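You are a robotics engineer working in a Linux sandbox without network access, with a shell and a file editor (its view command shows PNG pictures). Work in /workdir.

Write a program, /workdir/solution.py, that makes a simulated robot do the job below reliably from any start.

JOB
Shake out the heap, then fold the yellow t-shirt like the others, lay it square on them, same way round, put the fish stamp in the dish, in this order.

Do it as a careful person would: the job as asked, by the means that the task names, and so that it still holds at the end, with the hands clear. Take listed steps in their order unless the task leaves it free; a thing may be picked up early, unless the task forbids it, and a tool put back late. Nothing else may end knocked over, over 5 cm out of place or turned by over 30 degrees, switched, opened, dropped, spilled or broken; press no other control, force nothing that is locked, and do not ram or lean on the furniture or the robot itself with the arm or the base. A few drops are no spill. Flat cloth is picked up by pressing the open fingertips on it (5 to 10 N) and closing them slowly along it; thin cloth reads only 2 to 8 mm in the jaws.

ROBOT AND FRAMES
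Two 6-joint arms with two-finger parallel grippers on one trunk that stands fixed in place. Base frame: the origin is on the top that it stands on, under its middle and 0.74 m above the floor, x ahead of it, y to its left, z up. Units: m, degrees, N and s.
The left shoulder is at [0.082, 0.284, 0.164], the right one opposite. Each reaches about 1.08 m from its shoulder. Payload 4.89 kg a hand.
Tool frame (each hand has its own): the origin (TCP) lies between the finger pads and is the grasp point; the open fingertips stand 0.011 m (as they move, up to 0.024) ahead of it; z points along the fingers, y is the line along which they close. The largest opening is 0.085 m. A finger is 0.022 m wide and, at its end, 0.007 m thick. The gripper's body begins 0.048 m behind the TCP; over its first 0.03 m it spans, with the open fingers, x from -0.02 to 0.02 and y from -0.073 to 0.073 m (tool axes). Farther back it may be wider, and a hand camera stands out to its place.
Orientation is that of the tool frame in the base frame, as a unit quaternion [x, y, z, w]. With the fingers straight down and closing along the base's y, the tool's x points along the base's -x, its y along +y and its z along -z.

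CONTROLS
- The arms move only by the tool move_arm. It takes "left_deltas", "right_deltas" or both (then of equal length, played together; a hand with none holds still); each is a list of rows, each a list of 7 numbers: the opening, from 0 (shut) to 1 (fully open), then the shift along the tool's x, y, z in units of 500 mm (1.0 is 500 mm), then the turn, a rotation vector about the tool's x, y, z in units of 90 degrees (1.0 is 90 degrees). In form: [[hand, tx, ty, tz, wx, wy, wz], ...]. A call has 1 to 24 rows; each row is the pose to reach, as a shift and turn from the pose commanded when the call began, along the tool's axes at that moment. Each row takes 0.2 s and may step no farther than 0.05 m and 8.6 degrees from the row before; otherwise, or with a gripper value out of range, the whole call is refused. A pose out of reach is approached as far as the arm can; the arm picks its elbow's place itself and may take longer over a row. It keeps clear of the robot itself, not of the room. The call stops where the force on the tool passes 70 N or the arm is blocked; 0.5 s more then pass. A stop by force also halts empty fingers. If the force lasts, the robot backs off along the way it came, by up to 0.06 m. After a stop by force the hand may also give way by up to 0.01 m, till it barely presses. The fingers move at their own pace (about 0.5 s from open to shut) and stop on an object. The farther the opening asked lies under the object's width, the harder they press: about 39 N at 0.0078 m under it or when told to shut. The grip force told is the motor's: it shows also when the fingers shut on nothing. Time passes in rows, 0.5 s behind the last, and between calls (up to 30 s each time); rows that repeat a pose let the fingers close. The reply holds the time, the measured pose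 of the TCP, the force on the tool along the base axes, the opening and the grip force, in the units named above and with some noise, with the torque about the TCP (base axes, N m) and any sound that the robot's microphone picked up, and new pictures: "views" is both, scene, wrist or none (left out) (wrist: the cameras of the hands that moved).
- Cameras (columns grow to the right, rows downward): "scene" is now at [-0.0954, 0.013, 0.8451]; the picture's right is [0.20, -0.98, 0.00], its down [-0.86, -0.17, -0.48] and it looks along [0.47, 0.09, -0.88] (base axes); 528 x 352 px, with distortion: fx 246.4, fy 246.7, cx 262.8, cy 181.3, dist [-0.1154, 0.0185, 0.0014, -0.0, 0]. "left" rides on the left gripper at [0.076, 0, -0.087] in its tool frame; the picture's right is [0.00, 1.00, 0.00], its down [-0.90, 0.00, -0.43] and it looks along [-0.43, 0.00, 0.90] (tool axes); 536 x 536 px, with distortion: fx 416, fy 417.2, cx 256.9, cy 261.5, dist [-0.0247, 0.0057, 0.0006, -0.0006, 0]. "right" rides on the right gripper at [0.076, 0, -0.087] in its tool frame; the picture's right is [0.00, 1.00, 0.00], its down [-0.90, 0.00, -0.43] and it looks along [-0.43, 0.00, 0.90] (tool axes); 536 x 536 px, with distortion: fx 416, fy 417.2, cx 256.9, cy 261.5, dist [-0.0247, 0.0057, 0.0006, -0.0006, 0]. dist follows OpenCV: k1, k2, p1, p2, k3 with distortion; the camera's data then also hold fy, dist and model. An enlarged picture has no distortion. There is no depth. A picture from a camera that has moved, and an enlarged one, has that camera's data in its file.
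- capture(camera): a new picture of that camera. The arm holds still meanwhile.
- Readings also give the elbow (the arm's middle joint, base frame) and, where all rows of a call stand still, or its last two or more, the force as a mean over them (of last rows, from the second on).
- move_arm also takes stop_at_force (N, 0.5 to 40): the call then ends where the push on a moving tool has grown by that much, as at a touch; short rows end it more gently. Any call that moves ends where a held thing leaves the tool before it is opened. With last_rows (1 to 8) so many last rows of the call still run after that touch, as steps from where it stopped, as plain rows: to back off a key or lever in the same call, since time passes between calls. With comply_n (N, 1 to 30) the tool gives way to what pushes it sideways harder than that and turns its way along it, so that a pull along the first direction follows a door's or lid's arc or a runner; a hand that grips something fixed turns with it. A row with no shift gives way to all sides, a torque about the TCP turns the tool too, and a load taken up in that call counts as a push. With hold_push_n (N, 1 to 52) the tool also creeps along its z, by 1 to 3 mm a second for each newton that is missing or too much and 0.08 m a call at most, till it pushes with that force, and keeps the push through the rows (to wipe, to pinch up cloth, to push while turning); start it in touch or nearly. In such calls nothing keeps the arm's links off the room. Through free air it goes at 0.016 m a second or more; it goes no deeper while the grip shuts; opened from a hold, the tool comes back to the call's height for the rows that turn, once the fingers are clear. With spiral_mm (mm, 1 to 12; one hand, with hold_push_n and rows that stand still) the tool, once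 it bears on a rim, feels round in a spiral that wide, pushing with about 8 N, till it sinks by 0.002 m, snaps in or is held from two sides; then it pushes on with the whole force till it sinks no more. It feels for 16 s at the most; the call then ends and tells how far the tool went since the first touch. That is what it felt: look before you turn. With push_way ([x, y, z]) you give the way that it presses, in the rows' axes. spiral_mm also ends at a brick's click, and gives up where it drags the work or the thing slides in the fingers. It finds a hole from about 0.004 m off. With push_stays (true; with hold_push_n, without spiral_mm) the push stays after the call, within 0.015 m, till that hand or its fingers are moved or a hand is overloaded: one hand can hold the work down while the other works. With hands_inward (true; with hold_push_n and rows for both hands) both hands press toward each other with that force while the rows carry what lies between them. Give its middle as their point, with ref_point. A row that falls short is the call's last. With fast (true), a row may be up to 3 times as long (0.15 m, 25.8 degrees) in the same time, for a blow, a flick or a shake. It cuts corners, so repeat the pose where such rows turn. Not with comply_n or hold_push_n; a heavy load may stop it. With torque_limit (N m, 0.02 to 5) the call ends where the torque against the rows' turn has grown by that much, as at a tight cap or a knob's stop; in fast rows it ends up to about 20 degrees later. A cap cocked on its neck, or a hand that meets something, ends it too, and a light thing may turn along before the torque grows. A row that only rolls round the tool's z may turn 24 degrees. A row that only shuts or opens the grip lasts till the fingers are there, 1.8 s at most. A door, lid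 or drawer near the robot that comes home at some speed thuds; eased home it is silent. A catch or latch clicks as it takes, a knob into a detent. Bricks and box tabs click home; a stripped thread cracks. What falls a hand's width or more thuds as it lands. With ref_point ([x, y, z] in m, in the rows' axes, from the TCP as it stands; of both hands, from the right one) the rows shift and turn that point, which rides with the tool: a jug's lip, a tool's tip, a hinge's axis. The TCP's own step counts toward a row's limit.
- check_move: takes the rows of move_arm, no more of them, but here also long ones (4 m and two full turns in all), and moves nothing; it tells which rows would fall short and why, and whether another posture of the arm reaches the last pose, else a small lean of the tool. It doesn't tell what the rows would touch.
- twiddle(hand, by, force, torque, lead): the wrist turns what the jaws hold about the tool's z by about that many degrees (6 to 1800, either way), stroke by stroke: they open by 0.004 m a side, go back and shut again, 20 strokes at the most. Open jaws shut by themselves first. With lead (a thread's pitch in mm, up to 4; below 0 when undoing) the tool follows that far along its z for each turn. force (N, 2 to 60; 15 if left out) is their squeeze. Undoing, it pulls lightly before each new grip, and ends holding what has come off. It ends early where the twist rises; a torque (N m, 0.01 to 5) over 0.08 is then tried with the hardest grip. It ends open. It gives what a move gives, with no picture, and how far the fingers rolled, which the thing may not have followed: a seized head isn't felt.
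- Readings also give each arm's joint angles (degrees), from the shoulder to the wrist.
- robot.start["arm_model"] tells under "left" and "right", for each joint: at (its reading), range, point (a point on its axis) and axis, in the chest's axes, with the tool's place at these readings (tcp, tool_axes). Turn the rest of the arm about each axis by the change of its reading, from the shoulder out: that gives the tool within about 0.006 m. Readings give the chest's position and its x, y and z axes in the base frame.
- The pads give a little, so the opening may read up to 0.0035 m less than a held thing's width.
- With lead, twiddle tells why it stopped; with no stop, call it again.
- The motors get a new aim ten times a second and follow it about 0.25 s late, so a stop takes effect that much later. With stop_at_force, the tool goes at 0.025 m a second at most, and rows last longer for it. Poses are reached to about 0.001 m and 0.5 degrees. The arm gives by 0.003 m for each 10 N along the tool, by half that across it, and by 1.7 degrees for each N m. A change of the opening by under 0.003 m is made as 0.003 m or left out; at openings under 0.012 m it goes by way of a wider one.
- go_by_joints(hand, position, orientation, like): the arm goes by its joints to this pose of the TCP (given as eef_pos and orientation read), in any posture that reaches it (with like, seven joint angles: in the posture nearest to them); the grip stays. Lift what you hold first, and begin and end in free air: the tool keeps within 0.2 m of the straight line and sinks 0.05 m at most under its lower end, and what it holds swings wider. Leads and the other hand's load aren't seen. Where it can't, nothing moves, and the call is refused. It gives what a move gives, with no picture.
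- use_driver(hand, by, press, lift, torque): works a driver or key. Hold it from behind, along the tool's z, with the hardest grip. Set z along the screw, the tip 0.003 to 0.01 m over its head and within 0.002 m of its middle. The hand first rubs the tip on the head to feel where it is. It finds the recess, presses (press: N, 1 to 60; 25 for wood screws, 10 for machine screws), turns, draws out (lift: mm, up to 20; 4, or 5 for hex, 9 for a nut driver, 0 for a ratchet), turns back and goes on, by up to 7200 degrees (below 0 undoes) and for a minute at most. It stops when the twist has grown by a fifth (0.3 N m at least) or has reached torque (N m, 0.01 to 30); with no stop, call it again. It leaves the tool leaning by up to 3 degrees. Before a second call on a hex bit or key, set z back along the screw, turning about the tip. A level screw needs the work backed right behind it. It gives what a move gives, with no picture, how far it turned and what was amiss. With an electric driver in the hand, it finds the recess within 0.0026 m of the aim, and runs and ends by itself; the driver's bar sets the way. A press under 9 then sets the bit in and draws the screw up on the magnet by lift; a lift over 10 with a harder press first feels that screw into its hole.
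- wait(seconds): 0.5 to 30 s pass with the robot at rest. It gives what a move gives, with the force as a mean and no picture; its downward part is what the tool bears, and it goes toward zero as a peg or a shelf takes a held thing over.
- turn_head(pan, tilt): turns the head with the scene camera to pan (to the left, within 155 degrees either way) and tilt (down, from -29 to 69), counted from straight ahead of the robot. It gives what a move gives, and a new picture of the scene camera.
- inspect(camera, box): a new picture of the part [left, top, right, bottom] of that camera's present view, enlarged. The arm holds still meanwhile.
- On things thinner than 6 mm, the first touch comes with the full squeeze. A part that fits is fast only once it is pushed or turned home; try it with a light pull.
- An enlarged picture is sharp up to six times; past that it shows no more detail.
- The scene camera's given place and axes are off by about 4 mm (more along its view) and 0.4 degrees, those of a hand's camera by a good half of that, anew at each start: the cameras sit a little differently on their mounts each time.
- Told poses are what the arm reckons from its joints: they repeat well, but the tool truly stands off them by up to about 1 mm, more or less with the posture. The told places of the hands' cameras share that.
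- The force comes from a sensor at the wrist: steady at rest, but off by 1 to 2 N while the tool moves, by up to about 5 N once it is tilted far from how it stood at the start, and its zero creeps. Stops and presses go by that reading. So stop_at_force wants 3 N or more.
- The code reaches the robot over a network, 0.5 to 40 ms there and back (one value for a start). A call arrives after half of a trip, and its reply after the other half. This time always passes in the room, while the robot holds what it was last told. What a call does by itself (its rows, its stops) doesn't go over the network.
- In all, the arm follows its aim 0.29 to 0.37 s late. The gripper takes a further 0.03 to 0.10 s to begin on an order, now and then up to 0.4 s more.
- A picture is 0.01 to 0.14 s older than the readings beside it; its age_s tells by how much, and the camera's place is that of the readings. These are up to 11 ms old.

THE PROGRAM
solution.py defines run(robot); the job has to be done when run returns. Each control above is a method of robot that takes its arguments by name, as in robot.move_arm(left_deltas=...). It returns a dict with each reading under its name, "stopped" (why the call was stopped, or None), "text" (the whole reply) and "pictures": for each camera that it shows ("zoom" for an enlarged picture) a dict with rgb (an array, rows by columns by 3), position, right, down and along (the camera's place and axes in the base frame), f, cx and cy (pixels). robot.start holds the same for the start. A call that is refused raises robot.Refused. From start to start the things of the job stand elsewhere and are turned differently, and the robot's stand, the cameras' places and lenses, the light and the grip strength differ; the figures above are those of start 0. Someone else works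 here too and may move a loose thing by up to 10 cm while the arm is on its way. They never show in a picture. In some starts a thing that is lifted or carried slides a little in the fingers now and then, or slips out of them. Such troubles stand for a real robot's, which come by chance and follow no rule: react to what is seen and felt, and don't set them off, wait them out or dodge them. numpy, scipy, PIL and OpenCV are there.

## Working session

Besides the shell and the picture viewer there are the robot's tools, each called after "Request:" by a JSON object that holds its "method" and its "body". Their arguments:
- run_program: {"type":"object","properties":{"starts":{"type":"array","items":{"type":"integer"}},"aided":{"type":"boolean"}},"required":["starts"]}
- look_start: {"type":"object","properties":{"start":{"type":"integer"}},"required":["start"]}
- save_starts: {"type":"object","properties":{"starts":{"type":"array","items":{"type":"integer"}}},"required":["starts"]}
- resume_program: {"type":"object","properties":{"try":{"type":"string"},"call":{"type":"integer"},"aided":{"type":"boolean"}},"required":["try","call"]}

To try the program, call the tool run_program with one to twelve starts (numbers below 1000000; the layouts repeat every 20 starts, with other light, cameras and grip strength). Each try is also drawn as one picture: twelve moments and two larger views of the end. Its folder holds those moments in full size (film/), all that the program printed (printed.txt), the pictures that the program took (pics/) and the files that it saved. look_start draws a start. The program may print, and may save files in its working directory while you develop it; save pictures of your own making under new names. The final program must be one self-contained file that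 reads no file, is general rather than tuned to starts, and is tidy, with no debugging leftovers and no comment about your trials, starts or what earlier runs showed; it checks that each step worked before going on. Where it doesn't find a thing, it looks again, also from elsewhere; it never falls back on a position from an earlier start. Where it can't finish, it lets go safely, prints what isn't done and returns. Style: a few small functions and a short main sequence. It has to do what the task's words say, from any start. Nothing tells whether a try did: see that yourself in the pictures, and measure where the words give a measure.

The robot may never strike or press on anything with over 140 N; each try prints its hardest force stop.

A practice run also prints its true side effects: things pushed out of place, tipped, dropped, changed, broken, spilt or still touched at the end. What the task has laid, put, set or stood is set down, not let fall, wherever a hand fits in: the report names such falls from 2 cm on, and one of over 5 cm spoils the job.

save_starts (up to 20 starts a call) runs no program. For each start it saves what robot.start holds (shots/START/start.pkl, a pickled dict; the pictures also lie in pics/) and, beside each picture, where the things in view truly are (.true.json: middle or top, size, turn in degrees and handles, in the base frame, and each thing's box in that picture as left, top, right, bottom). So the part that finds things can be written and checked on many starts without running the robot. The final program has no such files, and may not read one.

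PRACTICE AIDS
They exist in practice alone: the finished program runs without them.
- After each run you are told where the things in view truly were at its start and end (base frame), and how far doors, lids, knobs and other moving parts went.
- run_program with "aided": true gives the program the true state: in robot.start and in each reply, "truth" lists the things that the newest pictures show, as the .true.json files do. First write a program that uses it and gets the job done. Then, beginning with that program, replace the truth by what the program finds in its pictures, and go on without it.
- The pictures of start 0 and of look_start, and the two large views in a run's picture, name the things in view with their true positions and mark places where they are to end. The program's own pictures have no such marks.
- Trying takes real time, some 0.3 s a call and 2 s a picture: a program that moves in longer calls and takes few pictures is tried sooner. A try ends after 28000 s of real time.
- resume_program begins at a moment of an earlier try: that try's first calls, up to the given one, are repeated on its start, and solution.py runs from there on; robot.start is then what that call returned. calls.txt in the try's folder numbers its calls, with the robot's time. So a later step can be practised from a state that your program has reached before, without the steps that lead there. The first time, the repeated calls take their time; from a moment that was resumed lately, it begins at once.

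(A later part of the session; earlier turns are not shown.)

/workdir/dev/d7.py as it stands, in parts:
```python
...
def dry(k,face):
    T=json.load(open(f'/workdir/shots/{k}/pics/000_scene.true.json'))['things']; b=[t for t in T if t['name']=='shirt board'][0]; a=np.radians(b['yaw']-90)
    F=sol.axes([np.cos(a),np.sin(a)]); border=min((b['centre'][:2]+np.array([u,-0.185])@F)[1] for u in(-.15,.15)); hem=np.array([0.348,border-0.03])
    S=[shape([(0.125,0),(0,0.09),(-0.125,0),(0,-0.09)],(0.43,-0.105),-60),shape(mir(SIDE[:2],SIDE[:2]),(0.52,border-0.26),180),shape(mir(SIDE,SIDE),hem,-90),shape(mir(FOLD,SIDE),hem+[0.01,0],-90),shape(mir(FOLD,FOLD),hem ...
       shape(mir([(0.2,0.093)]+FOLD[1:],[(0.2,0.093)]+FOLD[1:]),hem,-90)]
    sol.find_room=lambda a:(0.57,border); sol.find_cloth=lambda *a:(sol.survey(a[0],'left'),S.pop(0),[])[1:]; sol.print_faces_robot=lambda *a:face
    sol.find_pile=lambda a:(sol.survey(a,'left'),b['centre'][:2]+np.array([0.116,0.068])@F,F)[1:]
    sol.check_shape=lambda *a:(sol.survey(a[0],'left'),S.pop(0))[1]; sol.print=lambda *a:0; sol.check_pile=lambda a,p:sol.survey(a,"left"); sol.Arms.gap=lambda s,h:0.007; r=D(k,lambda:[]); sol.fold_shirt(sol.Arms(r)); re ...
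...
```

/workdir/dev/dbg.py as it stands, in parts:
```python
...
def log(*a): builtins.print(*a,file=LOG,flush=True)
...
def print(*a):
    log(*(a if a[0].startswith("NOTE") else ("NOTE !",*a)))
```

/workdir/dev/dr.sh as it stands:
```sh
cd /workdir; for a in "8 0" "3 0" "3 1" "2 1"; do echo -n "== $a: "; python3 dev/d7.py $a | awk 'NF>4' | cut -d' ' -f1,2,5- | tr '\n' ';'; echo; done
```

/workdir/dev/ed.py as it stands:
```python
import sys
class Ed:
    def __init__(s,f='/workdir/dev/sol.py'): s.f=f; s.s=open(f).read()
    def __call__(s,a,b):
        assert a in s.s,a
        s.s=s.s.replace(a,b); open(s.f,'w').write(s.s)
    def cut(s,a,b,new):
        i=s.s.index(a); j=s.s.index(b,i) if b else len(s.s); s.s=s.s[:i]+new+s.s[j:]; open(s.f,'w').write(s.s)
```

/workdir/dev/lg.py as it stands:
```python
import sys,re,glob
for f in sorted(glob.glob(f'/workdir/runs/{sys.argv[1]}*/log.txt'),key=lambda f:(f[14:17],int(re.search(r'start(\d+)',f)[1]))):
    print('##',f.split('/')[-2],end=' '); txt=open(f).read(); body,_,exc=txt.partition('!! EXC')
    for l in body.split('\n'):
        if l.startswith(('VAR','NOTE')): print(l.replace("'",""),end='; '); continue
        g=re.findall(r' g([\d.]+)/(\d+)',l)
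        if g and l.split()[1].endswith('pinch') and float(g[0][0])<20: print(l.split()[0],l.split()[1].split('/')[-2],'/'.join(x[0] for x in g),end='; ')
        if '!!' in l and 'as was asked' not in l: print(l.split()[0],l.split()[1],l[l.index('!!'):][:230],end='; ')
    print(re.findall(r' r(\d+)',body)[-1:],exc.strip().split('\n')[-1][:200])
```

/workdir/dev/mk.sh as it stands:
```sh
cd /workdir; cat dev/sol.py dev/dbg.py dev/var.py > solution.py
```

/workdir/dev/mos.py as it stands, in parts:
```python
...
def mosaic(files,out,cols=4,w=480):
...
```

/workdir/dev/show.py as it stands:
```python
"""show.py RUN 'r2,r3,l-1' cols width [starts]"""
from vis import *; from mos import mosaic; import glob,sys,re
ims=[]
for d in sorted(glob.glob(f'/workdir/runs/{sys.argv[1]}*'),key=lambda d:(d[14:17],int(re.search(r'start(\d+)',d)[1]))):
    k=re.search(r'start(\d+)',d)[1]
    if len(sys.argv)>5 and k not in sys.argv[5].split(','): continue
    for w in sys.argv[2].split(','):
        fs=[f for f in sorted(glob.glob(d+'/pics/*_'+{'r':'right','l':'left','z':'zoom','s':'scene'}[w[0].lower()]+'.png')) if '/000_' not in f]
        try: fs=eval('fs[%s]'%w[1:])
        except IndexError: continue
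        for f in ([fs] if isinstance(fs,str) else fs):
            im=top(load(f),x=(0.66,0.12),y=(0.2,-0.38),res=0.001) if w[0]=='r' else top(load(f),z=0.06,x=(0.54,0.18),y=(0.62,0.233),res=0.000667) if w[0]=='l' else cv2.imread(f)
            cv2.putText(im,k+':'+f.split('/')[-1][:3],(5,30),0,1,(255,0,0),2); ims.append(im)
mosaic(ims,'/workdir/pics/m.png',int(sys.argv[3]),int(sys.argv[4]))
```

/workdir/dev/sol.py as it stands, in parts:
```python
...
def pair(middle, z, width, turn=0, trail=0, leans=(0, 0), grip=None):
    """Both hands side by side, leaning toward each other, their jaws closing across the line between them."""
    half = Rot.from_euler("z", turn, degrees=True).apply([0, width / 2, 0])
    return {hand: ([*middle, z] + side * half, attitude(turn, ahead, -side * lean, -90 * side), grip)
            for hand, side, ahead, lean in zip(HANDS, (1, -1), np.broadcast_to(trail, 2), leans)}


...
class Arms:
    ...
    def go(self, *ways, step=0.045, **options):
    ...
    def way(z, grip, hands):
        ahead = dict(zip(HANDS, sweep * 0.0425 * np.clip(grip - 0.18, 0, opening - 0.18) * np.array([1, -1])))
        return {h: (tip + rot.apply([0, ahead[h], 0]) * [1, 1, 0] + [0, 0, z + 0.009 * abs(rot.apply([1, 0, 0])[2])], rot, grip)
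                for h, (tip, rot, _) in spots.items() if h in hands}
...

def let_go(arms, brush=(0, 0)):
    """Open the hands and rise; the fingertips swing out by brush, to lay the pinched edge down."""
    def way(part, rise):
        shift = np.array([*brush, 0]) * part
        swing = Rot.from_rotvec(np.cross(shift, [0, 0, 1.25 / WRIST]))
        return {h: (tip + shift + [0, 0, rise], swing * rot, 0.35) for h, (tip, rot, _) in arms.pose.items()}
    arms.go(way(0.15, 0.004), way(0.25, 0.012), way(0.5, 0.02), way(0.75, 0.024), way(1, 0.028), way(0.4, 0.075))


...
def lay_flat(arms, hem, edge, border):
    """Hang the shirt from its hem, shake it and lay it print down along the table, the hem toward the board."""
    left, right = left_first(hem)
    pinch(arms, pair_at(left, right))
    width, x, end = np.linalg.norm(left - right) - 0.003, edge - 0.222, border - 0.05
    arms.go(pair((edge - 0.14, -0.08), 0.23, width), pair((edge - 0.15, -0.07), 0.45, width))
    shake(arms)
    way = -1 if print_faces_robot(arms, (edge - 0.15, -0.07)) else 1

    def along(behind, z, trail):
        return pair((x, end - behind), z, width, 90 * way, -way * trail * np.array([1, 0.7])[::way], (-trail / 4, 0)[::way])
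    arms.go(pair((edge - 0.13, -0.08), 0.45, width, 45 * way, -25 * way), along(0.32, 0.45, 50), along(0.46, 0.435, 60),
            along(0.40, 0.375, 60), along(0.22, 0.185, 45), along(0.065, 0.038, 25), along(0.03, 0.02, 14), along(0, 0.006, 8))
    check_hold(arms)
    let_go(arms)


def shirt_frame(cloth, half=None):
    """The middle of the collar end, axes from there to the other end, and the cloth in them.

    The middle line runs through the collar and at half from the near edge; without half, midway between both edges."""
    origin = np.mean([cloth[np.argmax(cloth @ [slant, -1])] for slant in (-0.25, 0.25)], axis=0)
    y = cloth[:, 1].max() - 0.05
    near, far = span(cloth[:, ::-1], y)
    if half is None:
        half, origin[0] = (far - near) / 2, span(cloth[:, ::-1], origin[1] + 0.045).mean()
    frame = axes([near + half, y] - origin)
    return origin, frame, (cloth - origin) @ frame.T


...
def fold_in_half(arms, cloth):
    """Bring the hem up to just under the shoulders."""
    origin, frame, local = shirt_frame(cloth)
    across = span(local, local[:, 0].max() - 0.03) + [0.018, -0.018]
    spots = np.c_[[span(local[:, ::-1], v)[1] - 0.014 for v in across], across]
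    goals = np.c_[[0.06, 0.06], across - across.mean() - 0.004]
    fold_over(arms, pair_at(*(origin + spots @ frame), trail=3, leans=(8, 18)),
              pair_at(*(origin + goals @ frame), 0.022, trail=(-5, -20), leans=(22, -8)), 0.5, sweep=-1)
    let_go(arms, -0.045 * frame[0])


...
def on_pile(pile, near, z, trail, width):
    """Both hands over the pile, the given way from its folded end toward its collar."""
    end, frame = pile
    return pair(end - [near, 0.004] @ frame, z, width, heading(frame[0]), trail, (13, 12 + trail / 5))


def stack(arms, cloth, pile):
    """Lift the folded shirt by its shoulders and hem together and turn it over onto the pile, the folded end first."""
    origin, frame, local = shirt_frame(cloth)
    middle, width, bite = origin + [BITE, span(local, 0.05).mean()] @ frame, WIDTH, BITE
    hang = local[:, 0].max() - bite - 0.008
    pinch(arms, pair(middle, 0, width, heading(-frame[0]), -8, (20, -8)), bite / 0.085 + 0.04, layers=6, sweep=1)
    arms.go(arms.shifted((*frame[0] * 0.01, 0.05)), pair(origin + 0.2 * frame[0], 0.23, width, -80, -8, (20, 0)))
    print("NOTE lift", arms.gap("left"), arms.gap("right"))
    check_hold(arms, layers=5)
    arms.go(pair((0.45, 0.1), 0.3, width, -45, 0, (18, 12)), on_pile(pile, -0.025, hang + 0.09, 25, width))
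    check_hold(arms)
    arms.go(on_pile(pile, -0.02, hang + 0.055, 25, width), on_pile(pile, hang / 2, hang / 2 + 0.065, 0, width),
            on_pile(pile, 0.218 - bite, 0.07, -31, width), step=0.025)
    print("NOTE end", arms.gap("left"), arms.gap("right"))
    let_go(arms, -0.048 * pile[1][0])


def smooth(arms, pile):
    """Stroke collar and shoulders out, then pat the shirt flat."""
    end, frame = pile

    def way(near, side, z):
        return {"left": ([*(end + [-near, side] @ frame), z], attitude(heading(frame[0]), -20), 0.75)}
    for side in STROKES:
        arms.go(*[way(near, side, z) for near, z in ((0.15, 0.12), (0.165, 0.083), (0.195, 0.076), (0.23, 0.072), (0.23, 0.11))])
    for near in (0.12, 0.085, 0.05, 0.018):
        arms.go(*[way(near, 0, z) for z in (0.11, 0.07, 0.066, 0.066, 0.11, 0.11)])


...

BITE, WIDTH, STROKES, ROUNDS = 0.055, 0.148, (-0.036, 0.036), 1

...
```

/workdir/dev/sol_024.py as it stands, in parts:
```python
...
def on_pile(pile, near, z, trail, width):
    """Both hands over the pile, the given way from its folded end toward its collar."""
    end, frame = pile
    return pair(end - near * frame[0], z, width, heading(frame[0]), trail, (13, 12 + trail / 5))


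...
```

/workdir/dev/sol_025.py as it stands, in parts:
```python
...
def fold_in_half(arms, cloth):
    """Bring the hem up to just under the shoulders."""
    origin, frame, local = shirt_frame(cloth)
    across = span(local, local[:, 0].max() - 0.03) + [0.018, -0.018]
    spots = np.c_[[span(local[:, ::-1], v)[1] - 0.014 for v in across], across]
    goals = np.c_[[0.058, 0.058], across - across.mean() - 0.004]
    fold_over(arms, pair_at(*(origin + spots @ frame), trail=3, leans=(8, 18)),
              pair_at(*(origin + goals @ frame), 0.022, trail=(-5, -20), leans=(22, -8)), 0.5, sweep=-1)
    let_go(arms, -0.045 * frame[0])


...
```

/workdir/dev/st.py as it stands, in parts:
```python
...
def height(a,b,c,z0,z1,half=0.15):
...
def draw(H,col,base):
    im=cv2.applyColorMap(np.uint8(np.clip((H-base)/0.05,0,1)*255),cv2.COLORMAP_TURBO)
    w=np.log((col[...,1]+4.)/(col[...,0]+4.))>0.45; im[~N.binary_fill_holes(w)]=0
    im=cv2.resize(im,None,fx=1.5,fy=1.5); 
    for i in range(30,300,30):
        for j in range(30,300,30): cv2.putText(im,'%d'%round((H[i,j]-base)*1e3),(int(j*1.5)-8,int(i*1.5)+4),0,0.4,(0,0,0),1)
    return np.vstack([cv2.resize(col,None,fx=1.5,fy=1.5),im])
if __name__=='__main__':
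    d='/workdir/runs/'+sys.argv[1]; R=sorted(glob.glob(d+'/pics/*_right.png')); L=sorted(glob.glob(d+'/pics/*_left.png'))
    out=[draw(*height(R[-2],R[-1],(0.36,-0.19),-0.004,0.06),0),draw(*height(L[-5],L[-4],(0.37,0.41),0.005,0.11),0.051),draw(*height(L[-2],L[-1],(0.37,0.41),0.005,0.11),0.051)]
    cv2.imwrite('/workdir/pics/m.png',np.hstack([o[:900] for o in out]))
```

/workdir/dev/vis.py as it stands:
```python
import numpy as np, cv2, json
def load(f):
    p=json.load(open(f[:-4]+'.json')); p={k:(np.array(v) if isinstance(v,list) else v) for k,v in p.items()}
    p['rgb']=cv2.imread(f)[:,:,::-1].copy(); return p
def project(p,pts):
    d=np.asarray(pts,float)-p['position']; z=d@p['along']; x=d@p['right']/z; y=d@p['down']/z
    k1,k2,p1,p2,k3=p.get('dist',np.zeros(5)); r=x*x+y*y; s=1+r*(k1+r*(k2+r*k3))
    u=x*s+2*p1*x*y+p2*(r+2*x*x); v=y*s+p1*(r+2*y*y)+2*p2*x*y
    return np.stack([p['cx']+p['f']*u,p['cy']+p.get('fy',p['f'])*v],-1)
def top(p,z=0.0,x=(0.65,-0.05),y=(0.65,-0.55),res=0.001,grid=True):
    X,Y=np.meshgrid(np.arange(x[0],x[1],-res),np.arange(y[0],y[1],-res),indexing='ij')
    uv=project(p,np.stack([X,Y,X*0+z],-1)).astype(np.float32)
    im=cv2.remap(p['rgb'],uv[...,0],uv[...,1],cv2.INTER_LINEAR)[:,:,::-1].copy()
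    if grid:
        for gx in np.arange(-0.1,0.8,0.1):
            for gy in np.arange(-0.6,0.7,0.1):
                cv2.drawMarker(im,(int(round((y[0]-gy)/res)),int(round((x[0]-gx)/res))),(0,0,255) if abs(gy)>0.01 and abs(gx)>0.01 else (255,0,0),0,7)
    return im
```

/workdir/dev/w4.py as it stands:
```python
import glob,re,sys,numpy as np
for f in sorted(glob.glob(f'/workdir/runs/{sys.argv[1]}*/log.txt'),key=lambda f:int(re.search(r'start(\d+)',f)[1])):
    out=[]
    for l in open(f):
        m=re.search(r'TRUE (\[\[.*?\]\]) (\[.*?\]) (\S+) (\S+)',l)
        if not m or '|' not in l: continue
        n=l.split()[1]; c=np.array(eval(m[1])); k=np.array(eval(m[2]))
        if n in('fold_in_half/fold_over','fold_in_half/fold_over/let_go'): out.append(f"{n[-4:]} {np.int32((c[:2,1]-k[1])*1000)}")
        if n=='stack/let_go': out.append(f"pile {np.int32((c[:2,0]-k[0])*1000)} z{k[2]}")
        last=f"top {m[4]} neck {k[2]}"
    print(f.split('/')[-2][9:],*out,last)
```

```bash
cd /workdir; python3 dev/lg.py 026 | sed 's/ 6 spread.*fold_over \([0-9./]*\); NOTE/ \1/' | cut -c1-420; python3 dev/w4.py 026; cat > dev/st2.py <<'E'
from st import *; import re; from mos import mosaic
ims=[]
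for d in sorted(glob.glob(f'/workdir/runs/{sys.argv[1]}*'),key=lambda d:int(re.search(r'start(\d+)',d)[1])):
    L=[f for f in sorted(glob.glob(d+'/pics/*_left.png')) if '/000_' not in f]
    if len(L)<7: continue
    print(d[14:],[l.split()[-1] for l in open(d+'/log.txt') if re.search('stereo capture|stack/let_go',l)])
    for i in (3,5):
        H,col=height(L[i],L[i+1],(0.365,0.42),0.03,0.11); im=draw(H,col,0.051); cv2.putText(im,d[23:],(5,30),0,1,(255,0,0),2); ims+=[im[:450],im[450:900]]
mosaic(ims,'/workdir/pics/m.png',8,245)
E
python3 dev/st2.py 026
```

```text
## 026_start0 VAR 0 {}; 3.6/4.3 [0.224 0.196 0.19  0.199]; 51 stack 7.9/7.9; NOTE lift 0.0076 0.0068; NOTE end 0.0072 0.0068; NOTE off [ 10 -14 -10 -11]; NOTE ! Trying the stamp again: the stamp has been moved.; ['1587'] 
## 026_start1 VAR 1 {}; 3.7/3.2 [0.228 0.188 0.19  0.192]; 55 stack 8.5/9.9; NOTE lift 0.0076 0.0092; NOTE end 0.0071 0.0085; NOTE off [ 9 -6 -4 -4]; ['1595'] 
## 026_start5 VAR 5 {}; 3.2/1.5 [0.233 0.184 0.186 0.189]; 49 stack 7.1/4.8; 50 stack 7.1/26.5; 51 stack 7.1/68.5; 52 stack 7.1/6.4; NOTE lift 0.0064 0.0048; NOTE end 0.0043 0.0048; NOTE off [  4 -11   0 -11]; ['1521'] 
## 026_start6 VAR 6 {}; 2.0/2.8 [0.228 0.201 0.204 0.21 ]; 52 stack 7.1/6.9; NOTE lift 0.0069 0.0064; NOTE end 0.0069 0.0048; NOTE off [ 8 -9 -5  6]; ['1602'] 
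## 026_start12 VAR 12 {}; 3.6/6.1 [0.223 0.18  0.188 0.19 ]; 55 stack 8.6/7.9; NOTE lift 0.0083 0.0072; NOTE end 0.0076 0.0068; NOTE off [ 8 -6  0 -7]; ['1670'] 
## 026_start13 VAR 13 {}; 3.2/2.9 [0.229 0.188 0.19  0.191]; 51 stack 8.4/9.1; NOTE lift 0.008 0.008; NOTE end 0.0068 0.0076; NOTE off [ 2  0 -7  5]; ['1445'] 
## 026_start14 VAR 14 {}; 4.3/3.3 [0.224 0.184 0.192 0.194]; 57 stack 8.3/9.9; NOTE lift 0.0076 0.0076; NOTE end 0.0076 0.0076; NOTE off [11 -8  2 -8]; ['1717'] 
## 026_start15 VAR 15 {}; 3.2/4.4 [0.228 0.19  0.192 0.195]; 55 stack 9.2/7.6; NOTE lift 0.008 0.0068; NOTE end 0.0076 0.0068; NOTE off [ 0 -5 -8  0]; ['1584'] 
## 026_start16 VAR 16 {}; 2.9/3.5 [0.227 0.201 0.207 0.211]; 54 stack 8.3/8.0; NOTE lift 0.0072 0.0064; NOTE end 0.0067 0.0051; NOTE off [ 5 -9  3 13]; ['1562'] 
## 026_start17 VAR 17 {}; 2.0/2.0 [0.233 0.198 0.202 0.205]; 53 stack 6.4/8.0; NOTE lift 0.0052 0.006; NOTE end 0.0044 0.0052; NOTE off [  1 -20  -5   0]; ['1466'] 
## 026_start18 VAR 18 {}; 3.5/2.0 [0.226 0.194 0.194 0.2  ]; 52 stack 8.1/6.4; NOTE lift 0.0072 0.0049; NOTE end 0.0072 0.0049; NOTE off [ 13 -14   0  -6]; ['1503'] 
## 026_start19 VAR 19 {}; 3.5/2.4 [0.226 0.192 0.19  0.195]; 49 stack 7.7/8.4; NOTE lift 0.0073 0.0073; NOTE end 0.0068 0.0073; NOTE off [  1 -11  -7   0]; ['1450'] 
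0 over [30 28] pile [14  5] z0.059 top 0.089 neck 0.059
1 over [37 40] pile [16  9] z0.062 top 0.087 neck 0.062
5 over [44 39] pile [-21  -4] z0.094 top 0.082 neck 0.054
6 over [52 54] pile [27  8] z0.067 top 0.086 neck 0.061
12 over [36 38] pile [-16 -26] z0.089 top 0.082 neck 0.058
13 over [44 44] pile [11  8] z0.059 top 0.082 neck 0.058
14 over [37 34] pile [-28 -23] z0.079 top 0.089 neck 0.074
15 over [40 41] pile [28 12] z0.058 top 0.082 neck 0.054
16 over [39 59] pile [25 17] z0.052 top 0.081 neck 0.052
17 over [50 52] pile [23 46] z0.052 top 0.083 neck 0.052
18 over [51 31] pile [11  5] z0.073 top 0.09 neck 0.056
19 over [32 35] pile [16 12] z0.057 top 0.08 neck 0.057
026_start0 ['0.091', '0.09', '0.09', '0.089', '0.089']
026_start1 ['0.089', '0.088', '0.088', '0.087', '0.087']
026_start5 ['0.105', '0.089', '0.089', '0.082', '0.082']
026_start6 ['0.088', '0.087', '0.087', '0.086', '0.086']
026_start12 ['0.109', '0.103', '0.103', '0.082', '0.082']
026_start13 ['0.095', '0.083', '0.083', '0.082', '0.082']
026_start14 ['0.101', '0.093', '0.093', '0.089', '0.089']
026_start15 ['0.087', '0.083', '0.083', '0.082', '0.082']
026_start16 ['0.084', '0.083', '0.083', '0.081', '0.081']
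026_start17 ['0.087', '0.084', '0.084', '0.083', '0.083']
026_start18 ['0.09', '0.091', '0.091', '0.09', '0.09']
026_start19 ['0.084', '0.081', '0.081', '0.08', '0.08']
```

View /workdir/pics/m.png

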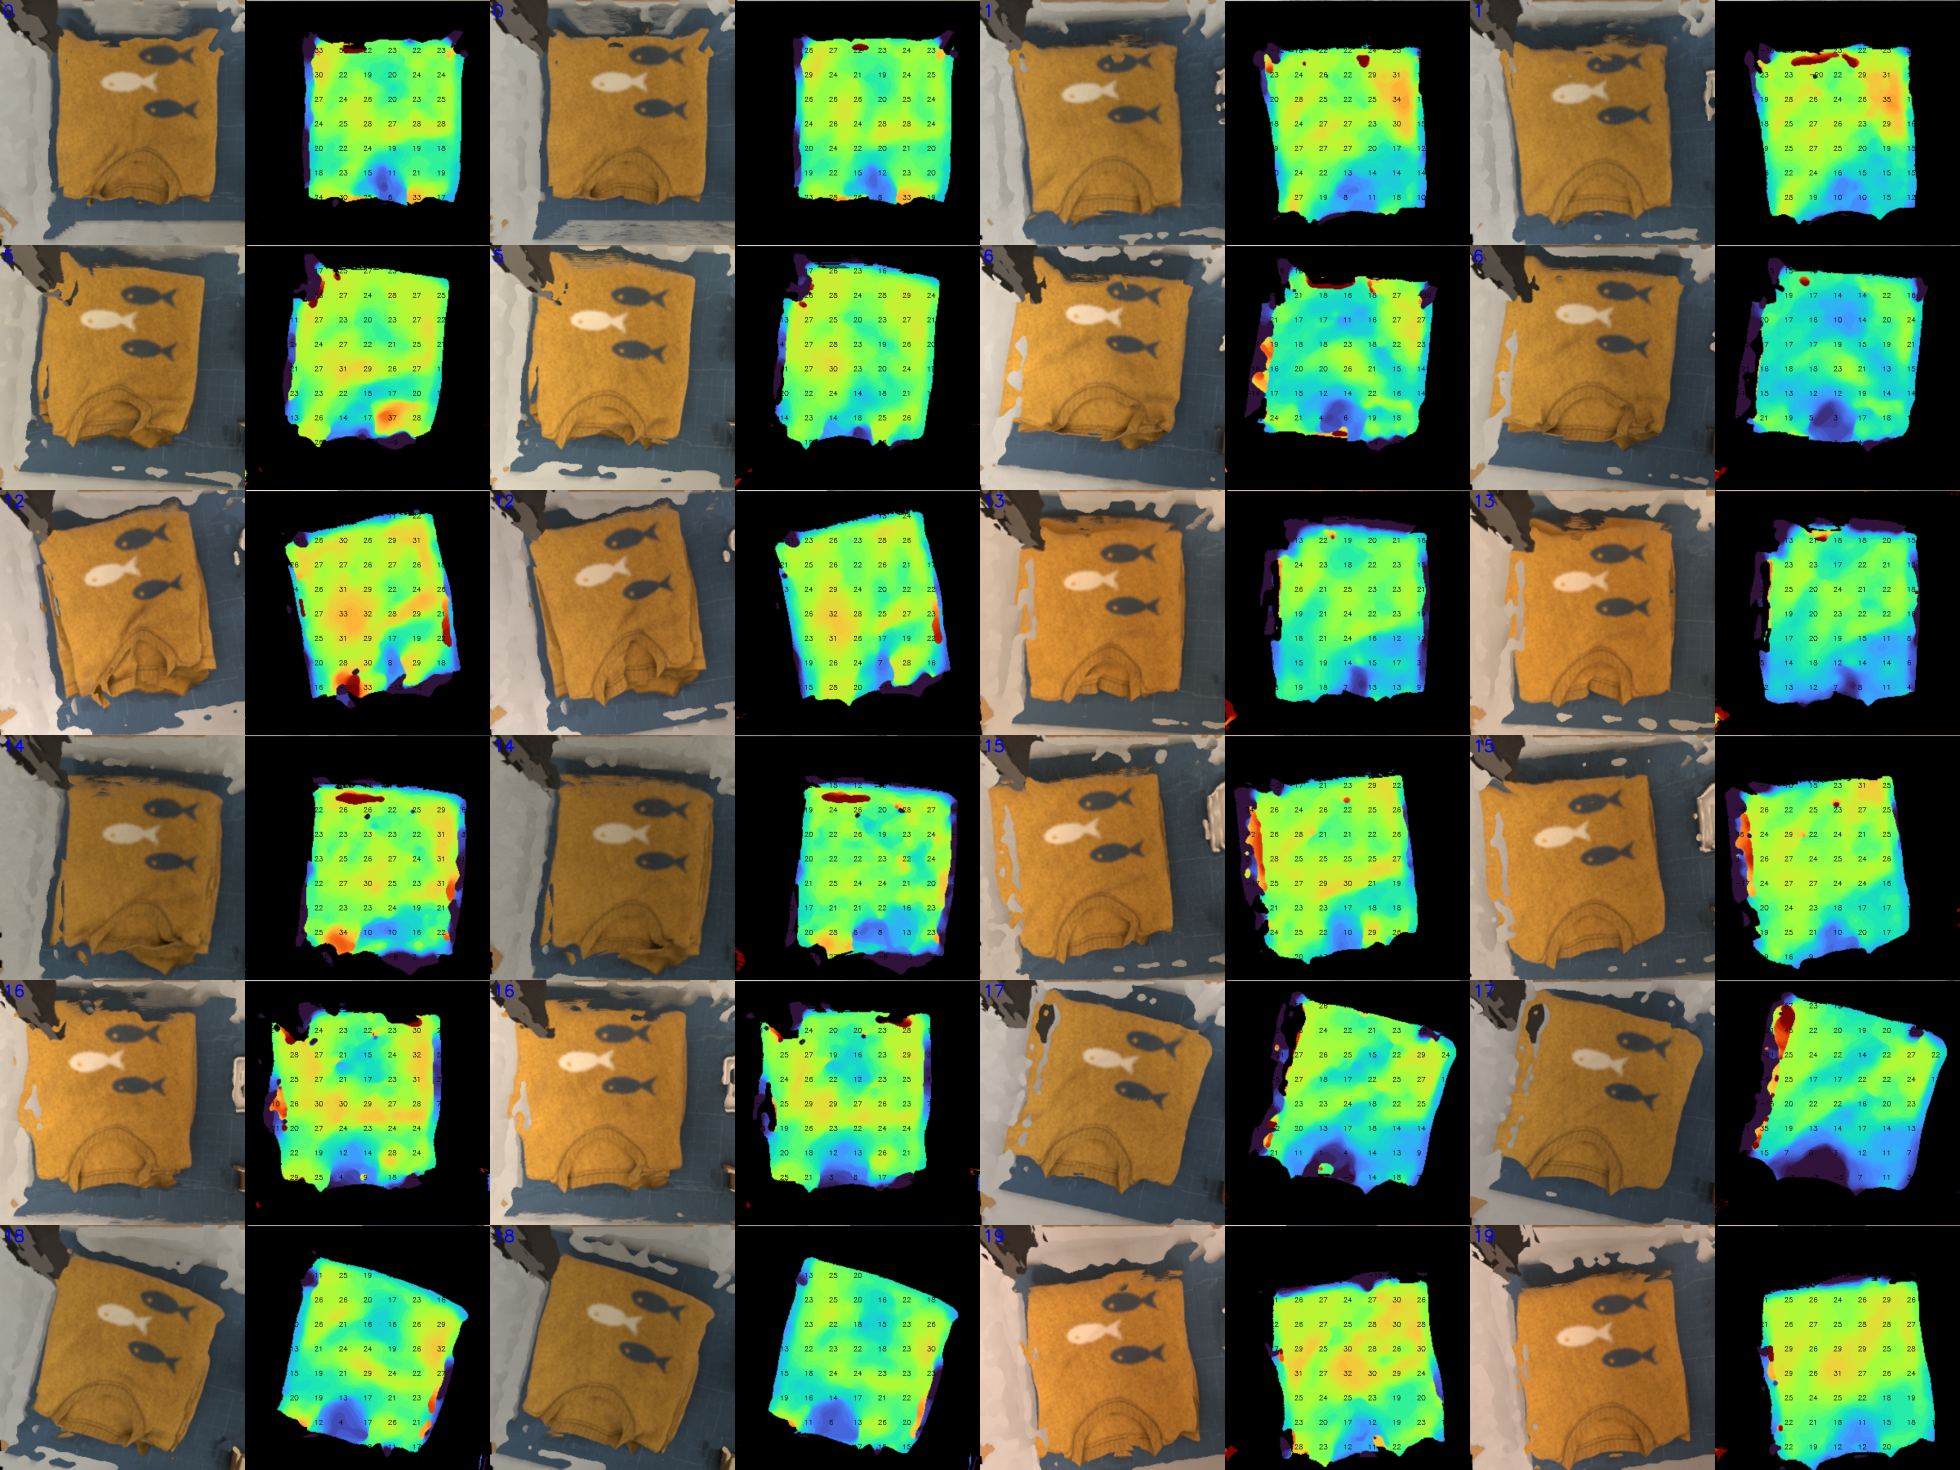

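```bash
cd /workdir; python3 dev/show.py 026 'r6,l0,l1,l2,l7' 5 350 12,14,5,17; sed 's/TRUE.*//' runs/026_start17/log.txt | awk 'NR>14 && NR<64' | cut -c1-190 | grep -v capture | grep -v survey
```

```text
14 shake_out/spread  t34.6 r469 |[0.251, 0.1258, 0.0399] F[-0.1, -1.3, 0.9] g3.2/29 |[0.2504, -0.3024, 0.0406] F[-1.9, -0.3, -2.5] g4.0/28 
15 shake_out/spread/let_go  t36.8 r490 |[0.2508, 0.1263, 0.1156] F[-1.0, -1.6, 0.4] g30.0/0 |[0.2508, -0.3029, 0.116] F[-2.0, -1.7, -2.7] g30.0/0 
18 shake_out/lay_flat/pinch  t43.6 r501 |[0.5127, 0.0362, 0.0439] F[0.6, -0.5, 0.5] g38.4/0 |[0.507, -0.2549, 0.0448] F[-0.5, 0.3, 0.5] g38.0/0 
19 shake_out/lay_flat/pinch  t46.7 r527 |[0.5139, 0.0359, 0.0258] F[-2.0, -0.9, 8.8] g2.4/22 |[0.5078, -0.2543, 0.0259] F[-0.6, 0.0, 5.4] g2.0/23 
20 shake_out/lay_flat  t49.5 r553 |[0.4213, 0.0737, 0.4735] F[-0.4, -0.6, -0.5] g2.4/21 |[0.4218, -0.2144, 0.474] F[0.1, -0.3, -0.9] g1.6/23 
21 shake_out/lay_flat/shake  t51.7 r569 |[0.4214, 0.0736, 0.474] F[0.6, -0.1, -0.4] g2.4/22 |[0.4217, -0.2142, 0.4741] F[0.3, 0.0, 0.1] g1.6/23 
22 shake_out/lay_flat/print_faces_robot turn_head t52.8 r576 |[0.4215, 0.0736, 0.4734] F[0.1, 0.1, -0.6] g2.4/21 |[0.4217, -0.2142, 0.474] F[0.2, 0.0, -0.2] g1.6/23 
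23 shake_out/lay_flat/print_faces_robot inspect tNone r577 
24 shake_out/lay_flat  t58.3 r618 |[0.4923, -0.2044, 0.3292] F[-0.4, -1.1, 1.3] g2.0/21 |[0.2122, -0.2012, 0.3252] F[-0.8, 2.1, -5.1] g1.6/23 
25 shake_out/lay_flat  t61.4 r645 |[0.4945, 0.1246, 0.0299] F[0.1, -0.6, 0.5] g2.0/21 |[0.2069, 0.1243, 0.0314] F[0.0, -0.1, -0.9] g1.6/23 
26 shake_out/lay_flat/let_go  t63.4 r654 |[0.494, 0.1238, 0.1048] F[-0.3, 0.0, -0.1] g30.0/0 |[0.2073, 0.1234, 0.1061] F[-0.5, 0.6, -1.2] g29.6/0 
NOTE [0.441 0.314 0.312]
30 fold_side/fold_over/pinch  t73.2 r665 |[0.505, 0.1147, 0.0451] F[-0.2, -1.0, 1.3] g29.6/0 |[0.5602, -0.2175, 0.0448] F[0.0, 0.1, 0.1] g29.6/0 
31 fold_side/fold_over/pinch  t76.7 r699 |[0.5059, 0.1145, 0.0265] F[-0.2, -0.5, 7.6] g2.4/28 |[0.5618, -0.217, 0.0265] F[0.2, 0.0, 7.0] g2.4/29 
32 fold_side/fold_over  t79.9 r736 |[0.4081, 0.1175, 0.0336] F[0.5, 0.9, 0.3] g2.4/29 |[0.3608, -0.2154, 0.0348] F[2.9, 1.6, 1.3] g2.4/29 
33 fold_side/let_go  t82.1 r750 |[0.4073, 0.1168, 0.1084] F[0.4, 0.8, -0.8] g29.2/0 |[0.3619, -0.2138, 0.1095] F[1.6, 1.4, 0.3] g29.2/0 
NOTE [0.439 0.254 0.248]
36 fold_side/fold_over/pinch  t90.8 r764 |[0.2242, 0.1222, 0.0439] F[0.2, 0.3, 0.5] g29.6/0 |[0.14, -0.1798, 0.046] F[-0.3, 0.7, -1.7] g29.2/0 
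37 fold_side/fold_over/pinch  t94.4 r797 |[0.2259, 0.1214, 0.0264] F[0.0, -0.2, 9.1] g2.4/28 |[0.1421, -0.179, 0.0282] F[2.0, 0.7, 9.0] g1.2/29 
38 fold_side/fold_over  t97.8 r837 |[0.343, 0.1212, 0.0334] F[-1.0, -1.3, 1.3] g2.4/28 |[0.4009, -0.1834, 0.0335] F[-1.6, 0.8, -1.6] g0.8/29 
39 fold_side/let_go  t99.9 r854 |[0.3415, 0.1213, 0.1084] F[-0.4, -1.3, 1.7] g29.2/0 |[0.4012, -0.1835, 0.1087] F[-1.5, 0.4, -3.1] g30.0/0 
NOTE [0.437 0.194 0.188 0.204]
42 fold_in_half/fold_over/pinch  t109.2 r868 |[0.4442, 0.1434, 0.0444] F[0.1, -1.0, 0.2] g44.4/0 |[0.2808, 0.1394, 0.0474] F[1.5, 1.1, 0.9] g42.0/0 
43 fold_in_half/fold_over/pinch  t116.8 r959 |[0.4467, 0.1306, 0.0339] F[-0.8, 4.9, 27.0] g2.8/8 |[0.2805, 0.1262, 0.0273] F[1.6, 0.3, 3.7] g3.6/4 
44 fold_in_half/fold_over/pinch  t117.6 r969 |[0.4466, 0.1302, 0.0341] F[1.5, 3.7, 21.4] g4.0/1 |[0.2806, 0.1263, 0.0285] F[1.6, 1.0, 0.6] g3.2/3 
45 fold_in_half/fold_over/pinch  t119.1 r984 |[0.4468, 0.131, 0.0341] F[3.2, 6.0, 15.7] g2.0/29 |[0.2806, 0.1261, 0.0306] F[1.7, 0.8, 0.4] g2.0/29 
46 fold_in_half/fold_over  t123.3 r1028 |[0.4514, -0.2377, 0.0428] F[-0.5, -1.5, 0.3] g2.0/29 |[0.2943, -0.2437, 0.0446] F[-0.3, -1.1, 0.8] g2.0/29 
47 fold_in_half/let_go  t125.3 r1044 |[0.4512, -0.2538, 0.1173] F[-0.2, -1.6, 0.2] g30.0/0 |[0.2982, -0.2591, 0.12] F[-1.0, -1.7, -0.6] g30.0/0 
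NOTE [0.233 0.198 0.202 0.205]
52 stack/pinch  t137.2 r1061 |[0.4465, -0.2604, 0.0436] F[-0.5, -1.1, 0.3] g59.2/0 |[0.2945, -0.2653, 0.0448] F[-0.3, -1.2, -0.4] g57.6/0 
53 stack/pinch  t140.2 r1109 |[0.4482, -0.2398, 0.0302] F[0.7, -1.8, 17.6] g6.4/21 |[0.2966, -0.2449, 0.0295] F[-0.2, -2.6, 18.3] g8.0/20 
54 stack  t142.5 r1149 |[0.4401, -0.0823, 0.2514] F[0.1, -1.2, 0.3] g5.2/18 |[0.2885, -0.1091, 0.2549] F[0.2, -1.0, -0.4] g6.0/14 
NOTE lift 0.0052 0.006
55 stack  t146.7 r1219 |[0.5177, 0.4638, 0.2824] F[-0.2, -1.1, 0.0] g4.8/29 |[0.4841, 0.3066, 0.2829] F[3.1, 1.0, 1.0] g5.2/29 
56 stack  t149.7 r1282 |[0.355, 0.4979, 0.0928] F[0.9, -2.2, 2.1] g4.4/29 |[0.3224, 0.3436, 0.0936] F[-0.8, -2.0, 0.0] g5.2/29 
NOTE end 0.0044 0.0052
```

View /workdir/pics/m.png

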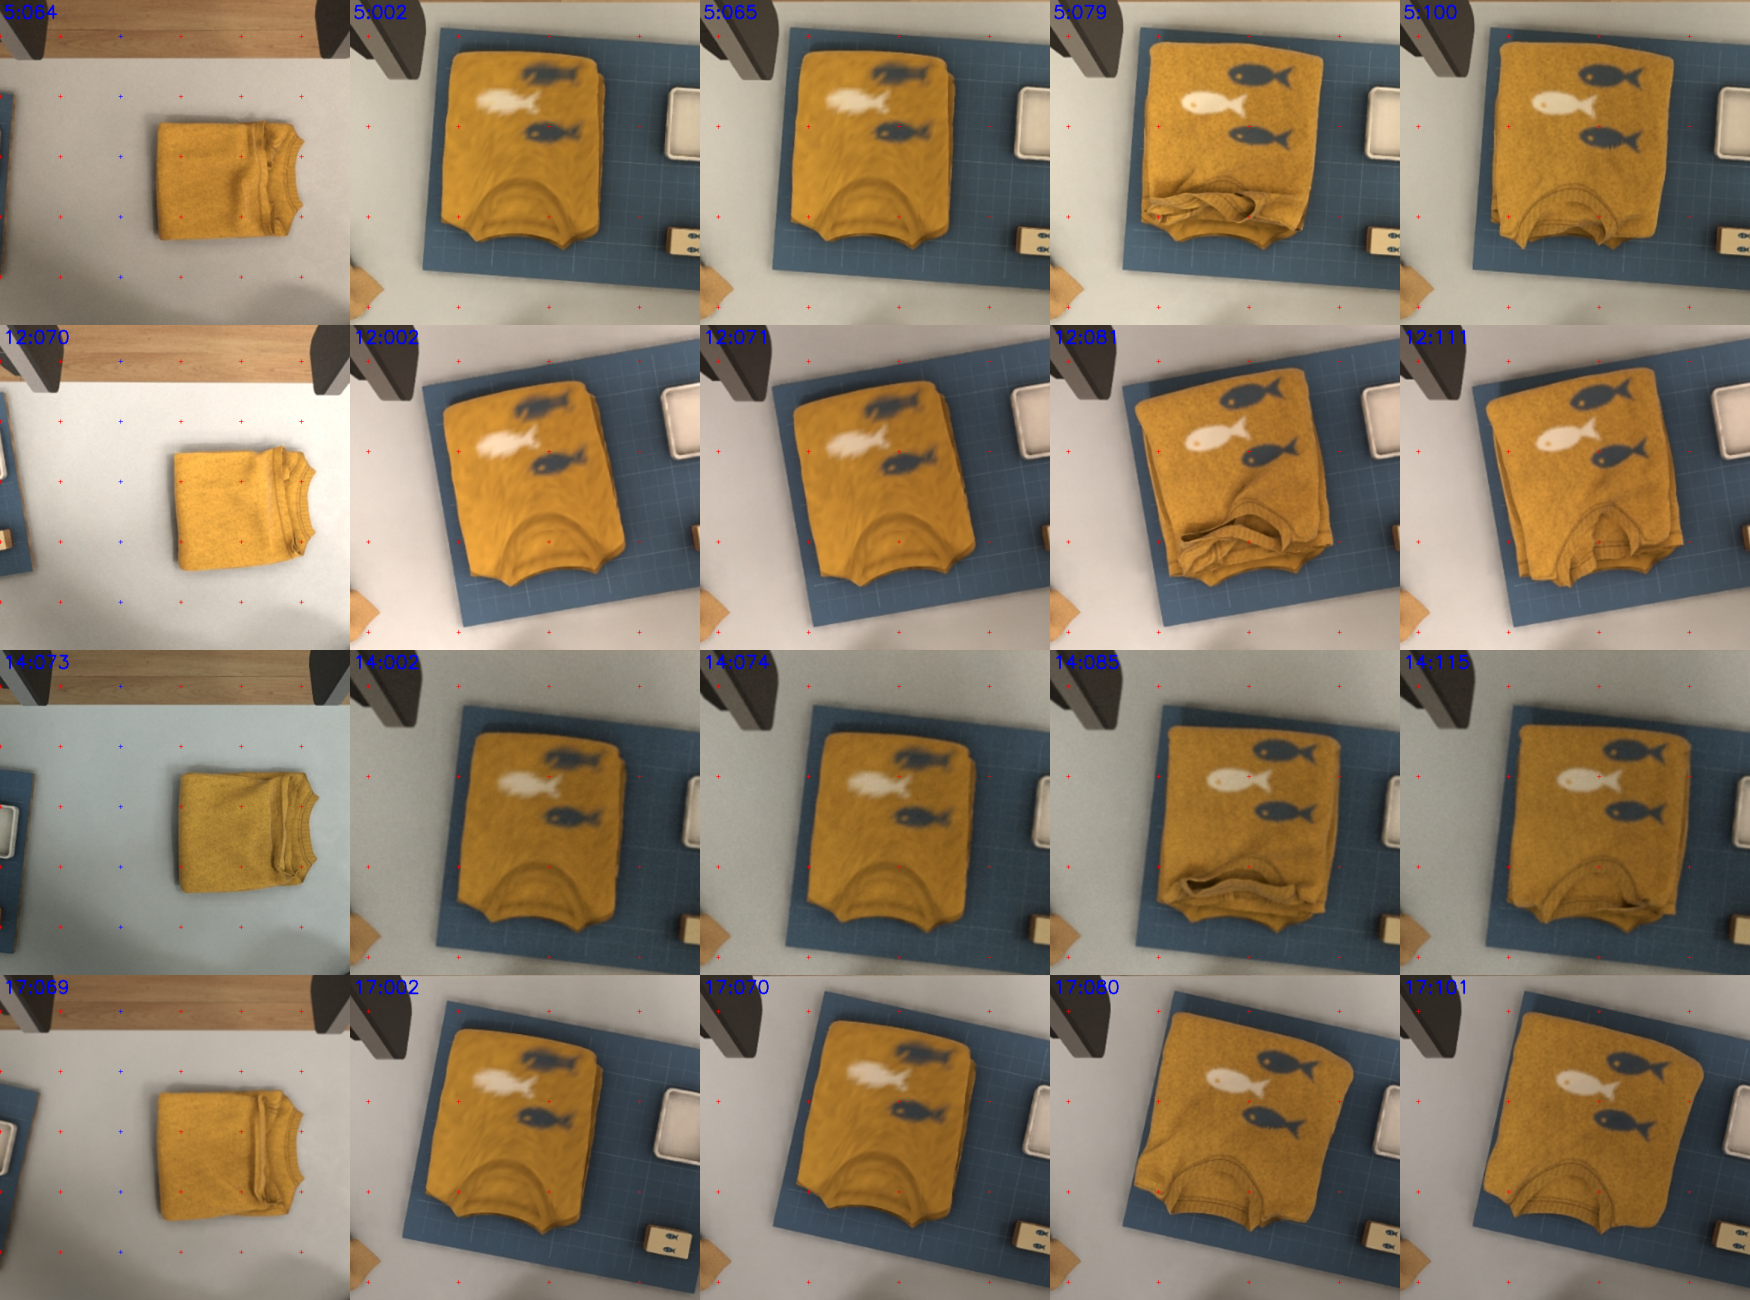

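```bash
cd /workdir/dev; python3 - <<'E'
from ed import *
rep=Ed()
rep("[[0.06, 0.06], across","[[0.058, 0.058], across")
rep("edge - 0.222, border - 0.05","edge - 0.222, min(border - 0.05, 0.1)")
rep("leans=(22, -8)), 0.5, sweep=-1)","leans=(22, -8)), 0.38, sweep=-1)")
rep("return pair(end - [near, 0.004] @ frame, z, width,","return pair(end - near * frame[0], z, width,")
rep("def let_go(arms, brush=(0, 0)):","def let_go(arms, brush=(0, 0), k=1):")
rep("way(0.25, 0.012), way(0.5, 0.02), way(0.75, 0.024), way(1, 0.028), way(0.4, 0.075))","way(0.25, 0.012 * k), way(0.5, 0.02 * k), way(0.75, 0.024 * k), way(1, 0.028 * k), *[way(1, 0.04)] * (k < 1), way(0.4, 0.075))")
rep("let_go(arms, -0.048 * pile[1][0])","let_go(arms, -0.048 * pile[1][0], RISE)")
rep.cut("    for side in STROKES:","    for near in (0.12, 0.085",'''    arms.go(way(0.15, 0, 0.12), way(0.165, 0, 0.083), way(0.195, 0, 0.076), way(0.23, 0, 0.072), way(0.23, 0, 0.11))
    for side in (-0.04, 0.04):
        arms.go(*[way(near, side * near / 0.2, z) for near, z in
                  ((0.13, 0.11), (0.14, 0.072), (0.17, 0.068), (0.2, 0.065), (0.23, 0.064), (0.23, 0.11))])
''')
rep("BITE, WIDTH, STROKES, ROUNDS = 0.055, 0.148, (-0.036, 0.036), 1","BITE, WIDTH, RISE, ROUNDS = 0.052, 0.148, 1, 1")
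rep=Ed('/workdir/dev/dbg.py')
rep("""            return o
""","""            if k=="capture" and "check_pile" in names and t: log("BOX",[t[0]["corners"],[(x["centre"],x["yaw"]) for x in o["truth"] if x["name"].startswith("folded")]])
            return o
""")
E
cat > var.py <<'E'
def vary(v):
    return {"BITE":[0.051,0.054][v//2%2],"RISE":[0.4,0.4,1][v%3],"put_stamp":lambda a:0}
E
sed -i 's/hem=np.array(\[0.348,border-0.03\])/hem=np.array([0.348,min(border-0.03,0.12)])/' d7.py; sed -i 's/0.052, 0.148, 1, 1/0.052, 0.148, 0.4, 1/' sol.py; sh dr.sh; python3 d7.py 12 0 | awk 'NF>4' | cut -d' ' -f1,2,5- | tr '\n' ';'; sh mk.sh
```

```text
== 8 0: 20 lay_flat j6 0.025@17;22 let_go wall 0.033@6;23 survey wall 0.028@1;31 pinch wall 0.020@14;38 pinch j6 0.030@22;39 pinch j6 0.030@0;40 pinch j6 0.032@0;41 pinch j6 0.032@0;45 pinch arms 0.032@22;49 stack arms 0.033@4;52 let_go reach 0.027@7;
== 3 0: 20 lay_flat j6 0.022@17;23 survey wall 0.028@1;31 pinch wall 0.017@14;38 pinch j6 0.032@22;39 pinch j6 0.032@0;40 pinch j6 0.033@0;41 pinch j6 0.033@0;46 pinch reach 0.034@22 arms 0.030@22;50 stack arms 0.029@4;
== 3 1: 21 lay_flat j6 0.030@11;22 let_go j6 0.030@5;32 pinch wall 0.017@14;39 pinch j6 0.032@22;40 pinch j6 0.032@0;41 pinch j6 0.033@0;42 pinch j6 0.033@0;47 pinch reach 0.034@22 arms 0.030@22;51 stack arms 0.029@4;
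== 2 1: 21 lay_flat j6 0.029@11;22 let_go j6 0.029@0;32 pinch wall 0.020@14;39 pinch j6 0.030@22;40 pinch j6 0.030@0;41 pinch j6 0.032@0;42 pinch j6 0.032@0;46 pinch arms 0.032@22;50 stack arms 0.033@4;53 let_go arms 0.027@5;
20 lay_flat j6 0.023@17;22 let_go wall 0.034@6;23 survey wall 0.028@1;31 pinch wall 0.017@14;38 pinch j6 0.032@22;39 pinch j6 0.032@0;40 pinch j6 0.033@0;41 pinch j6 0.033@0;46 pinch reach 0.034@22 arms 0.030@22;50 stack arms 0.029@4;53 let_go reach 0.027@7;
```

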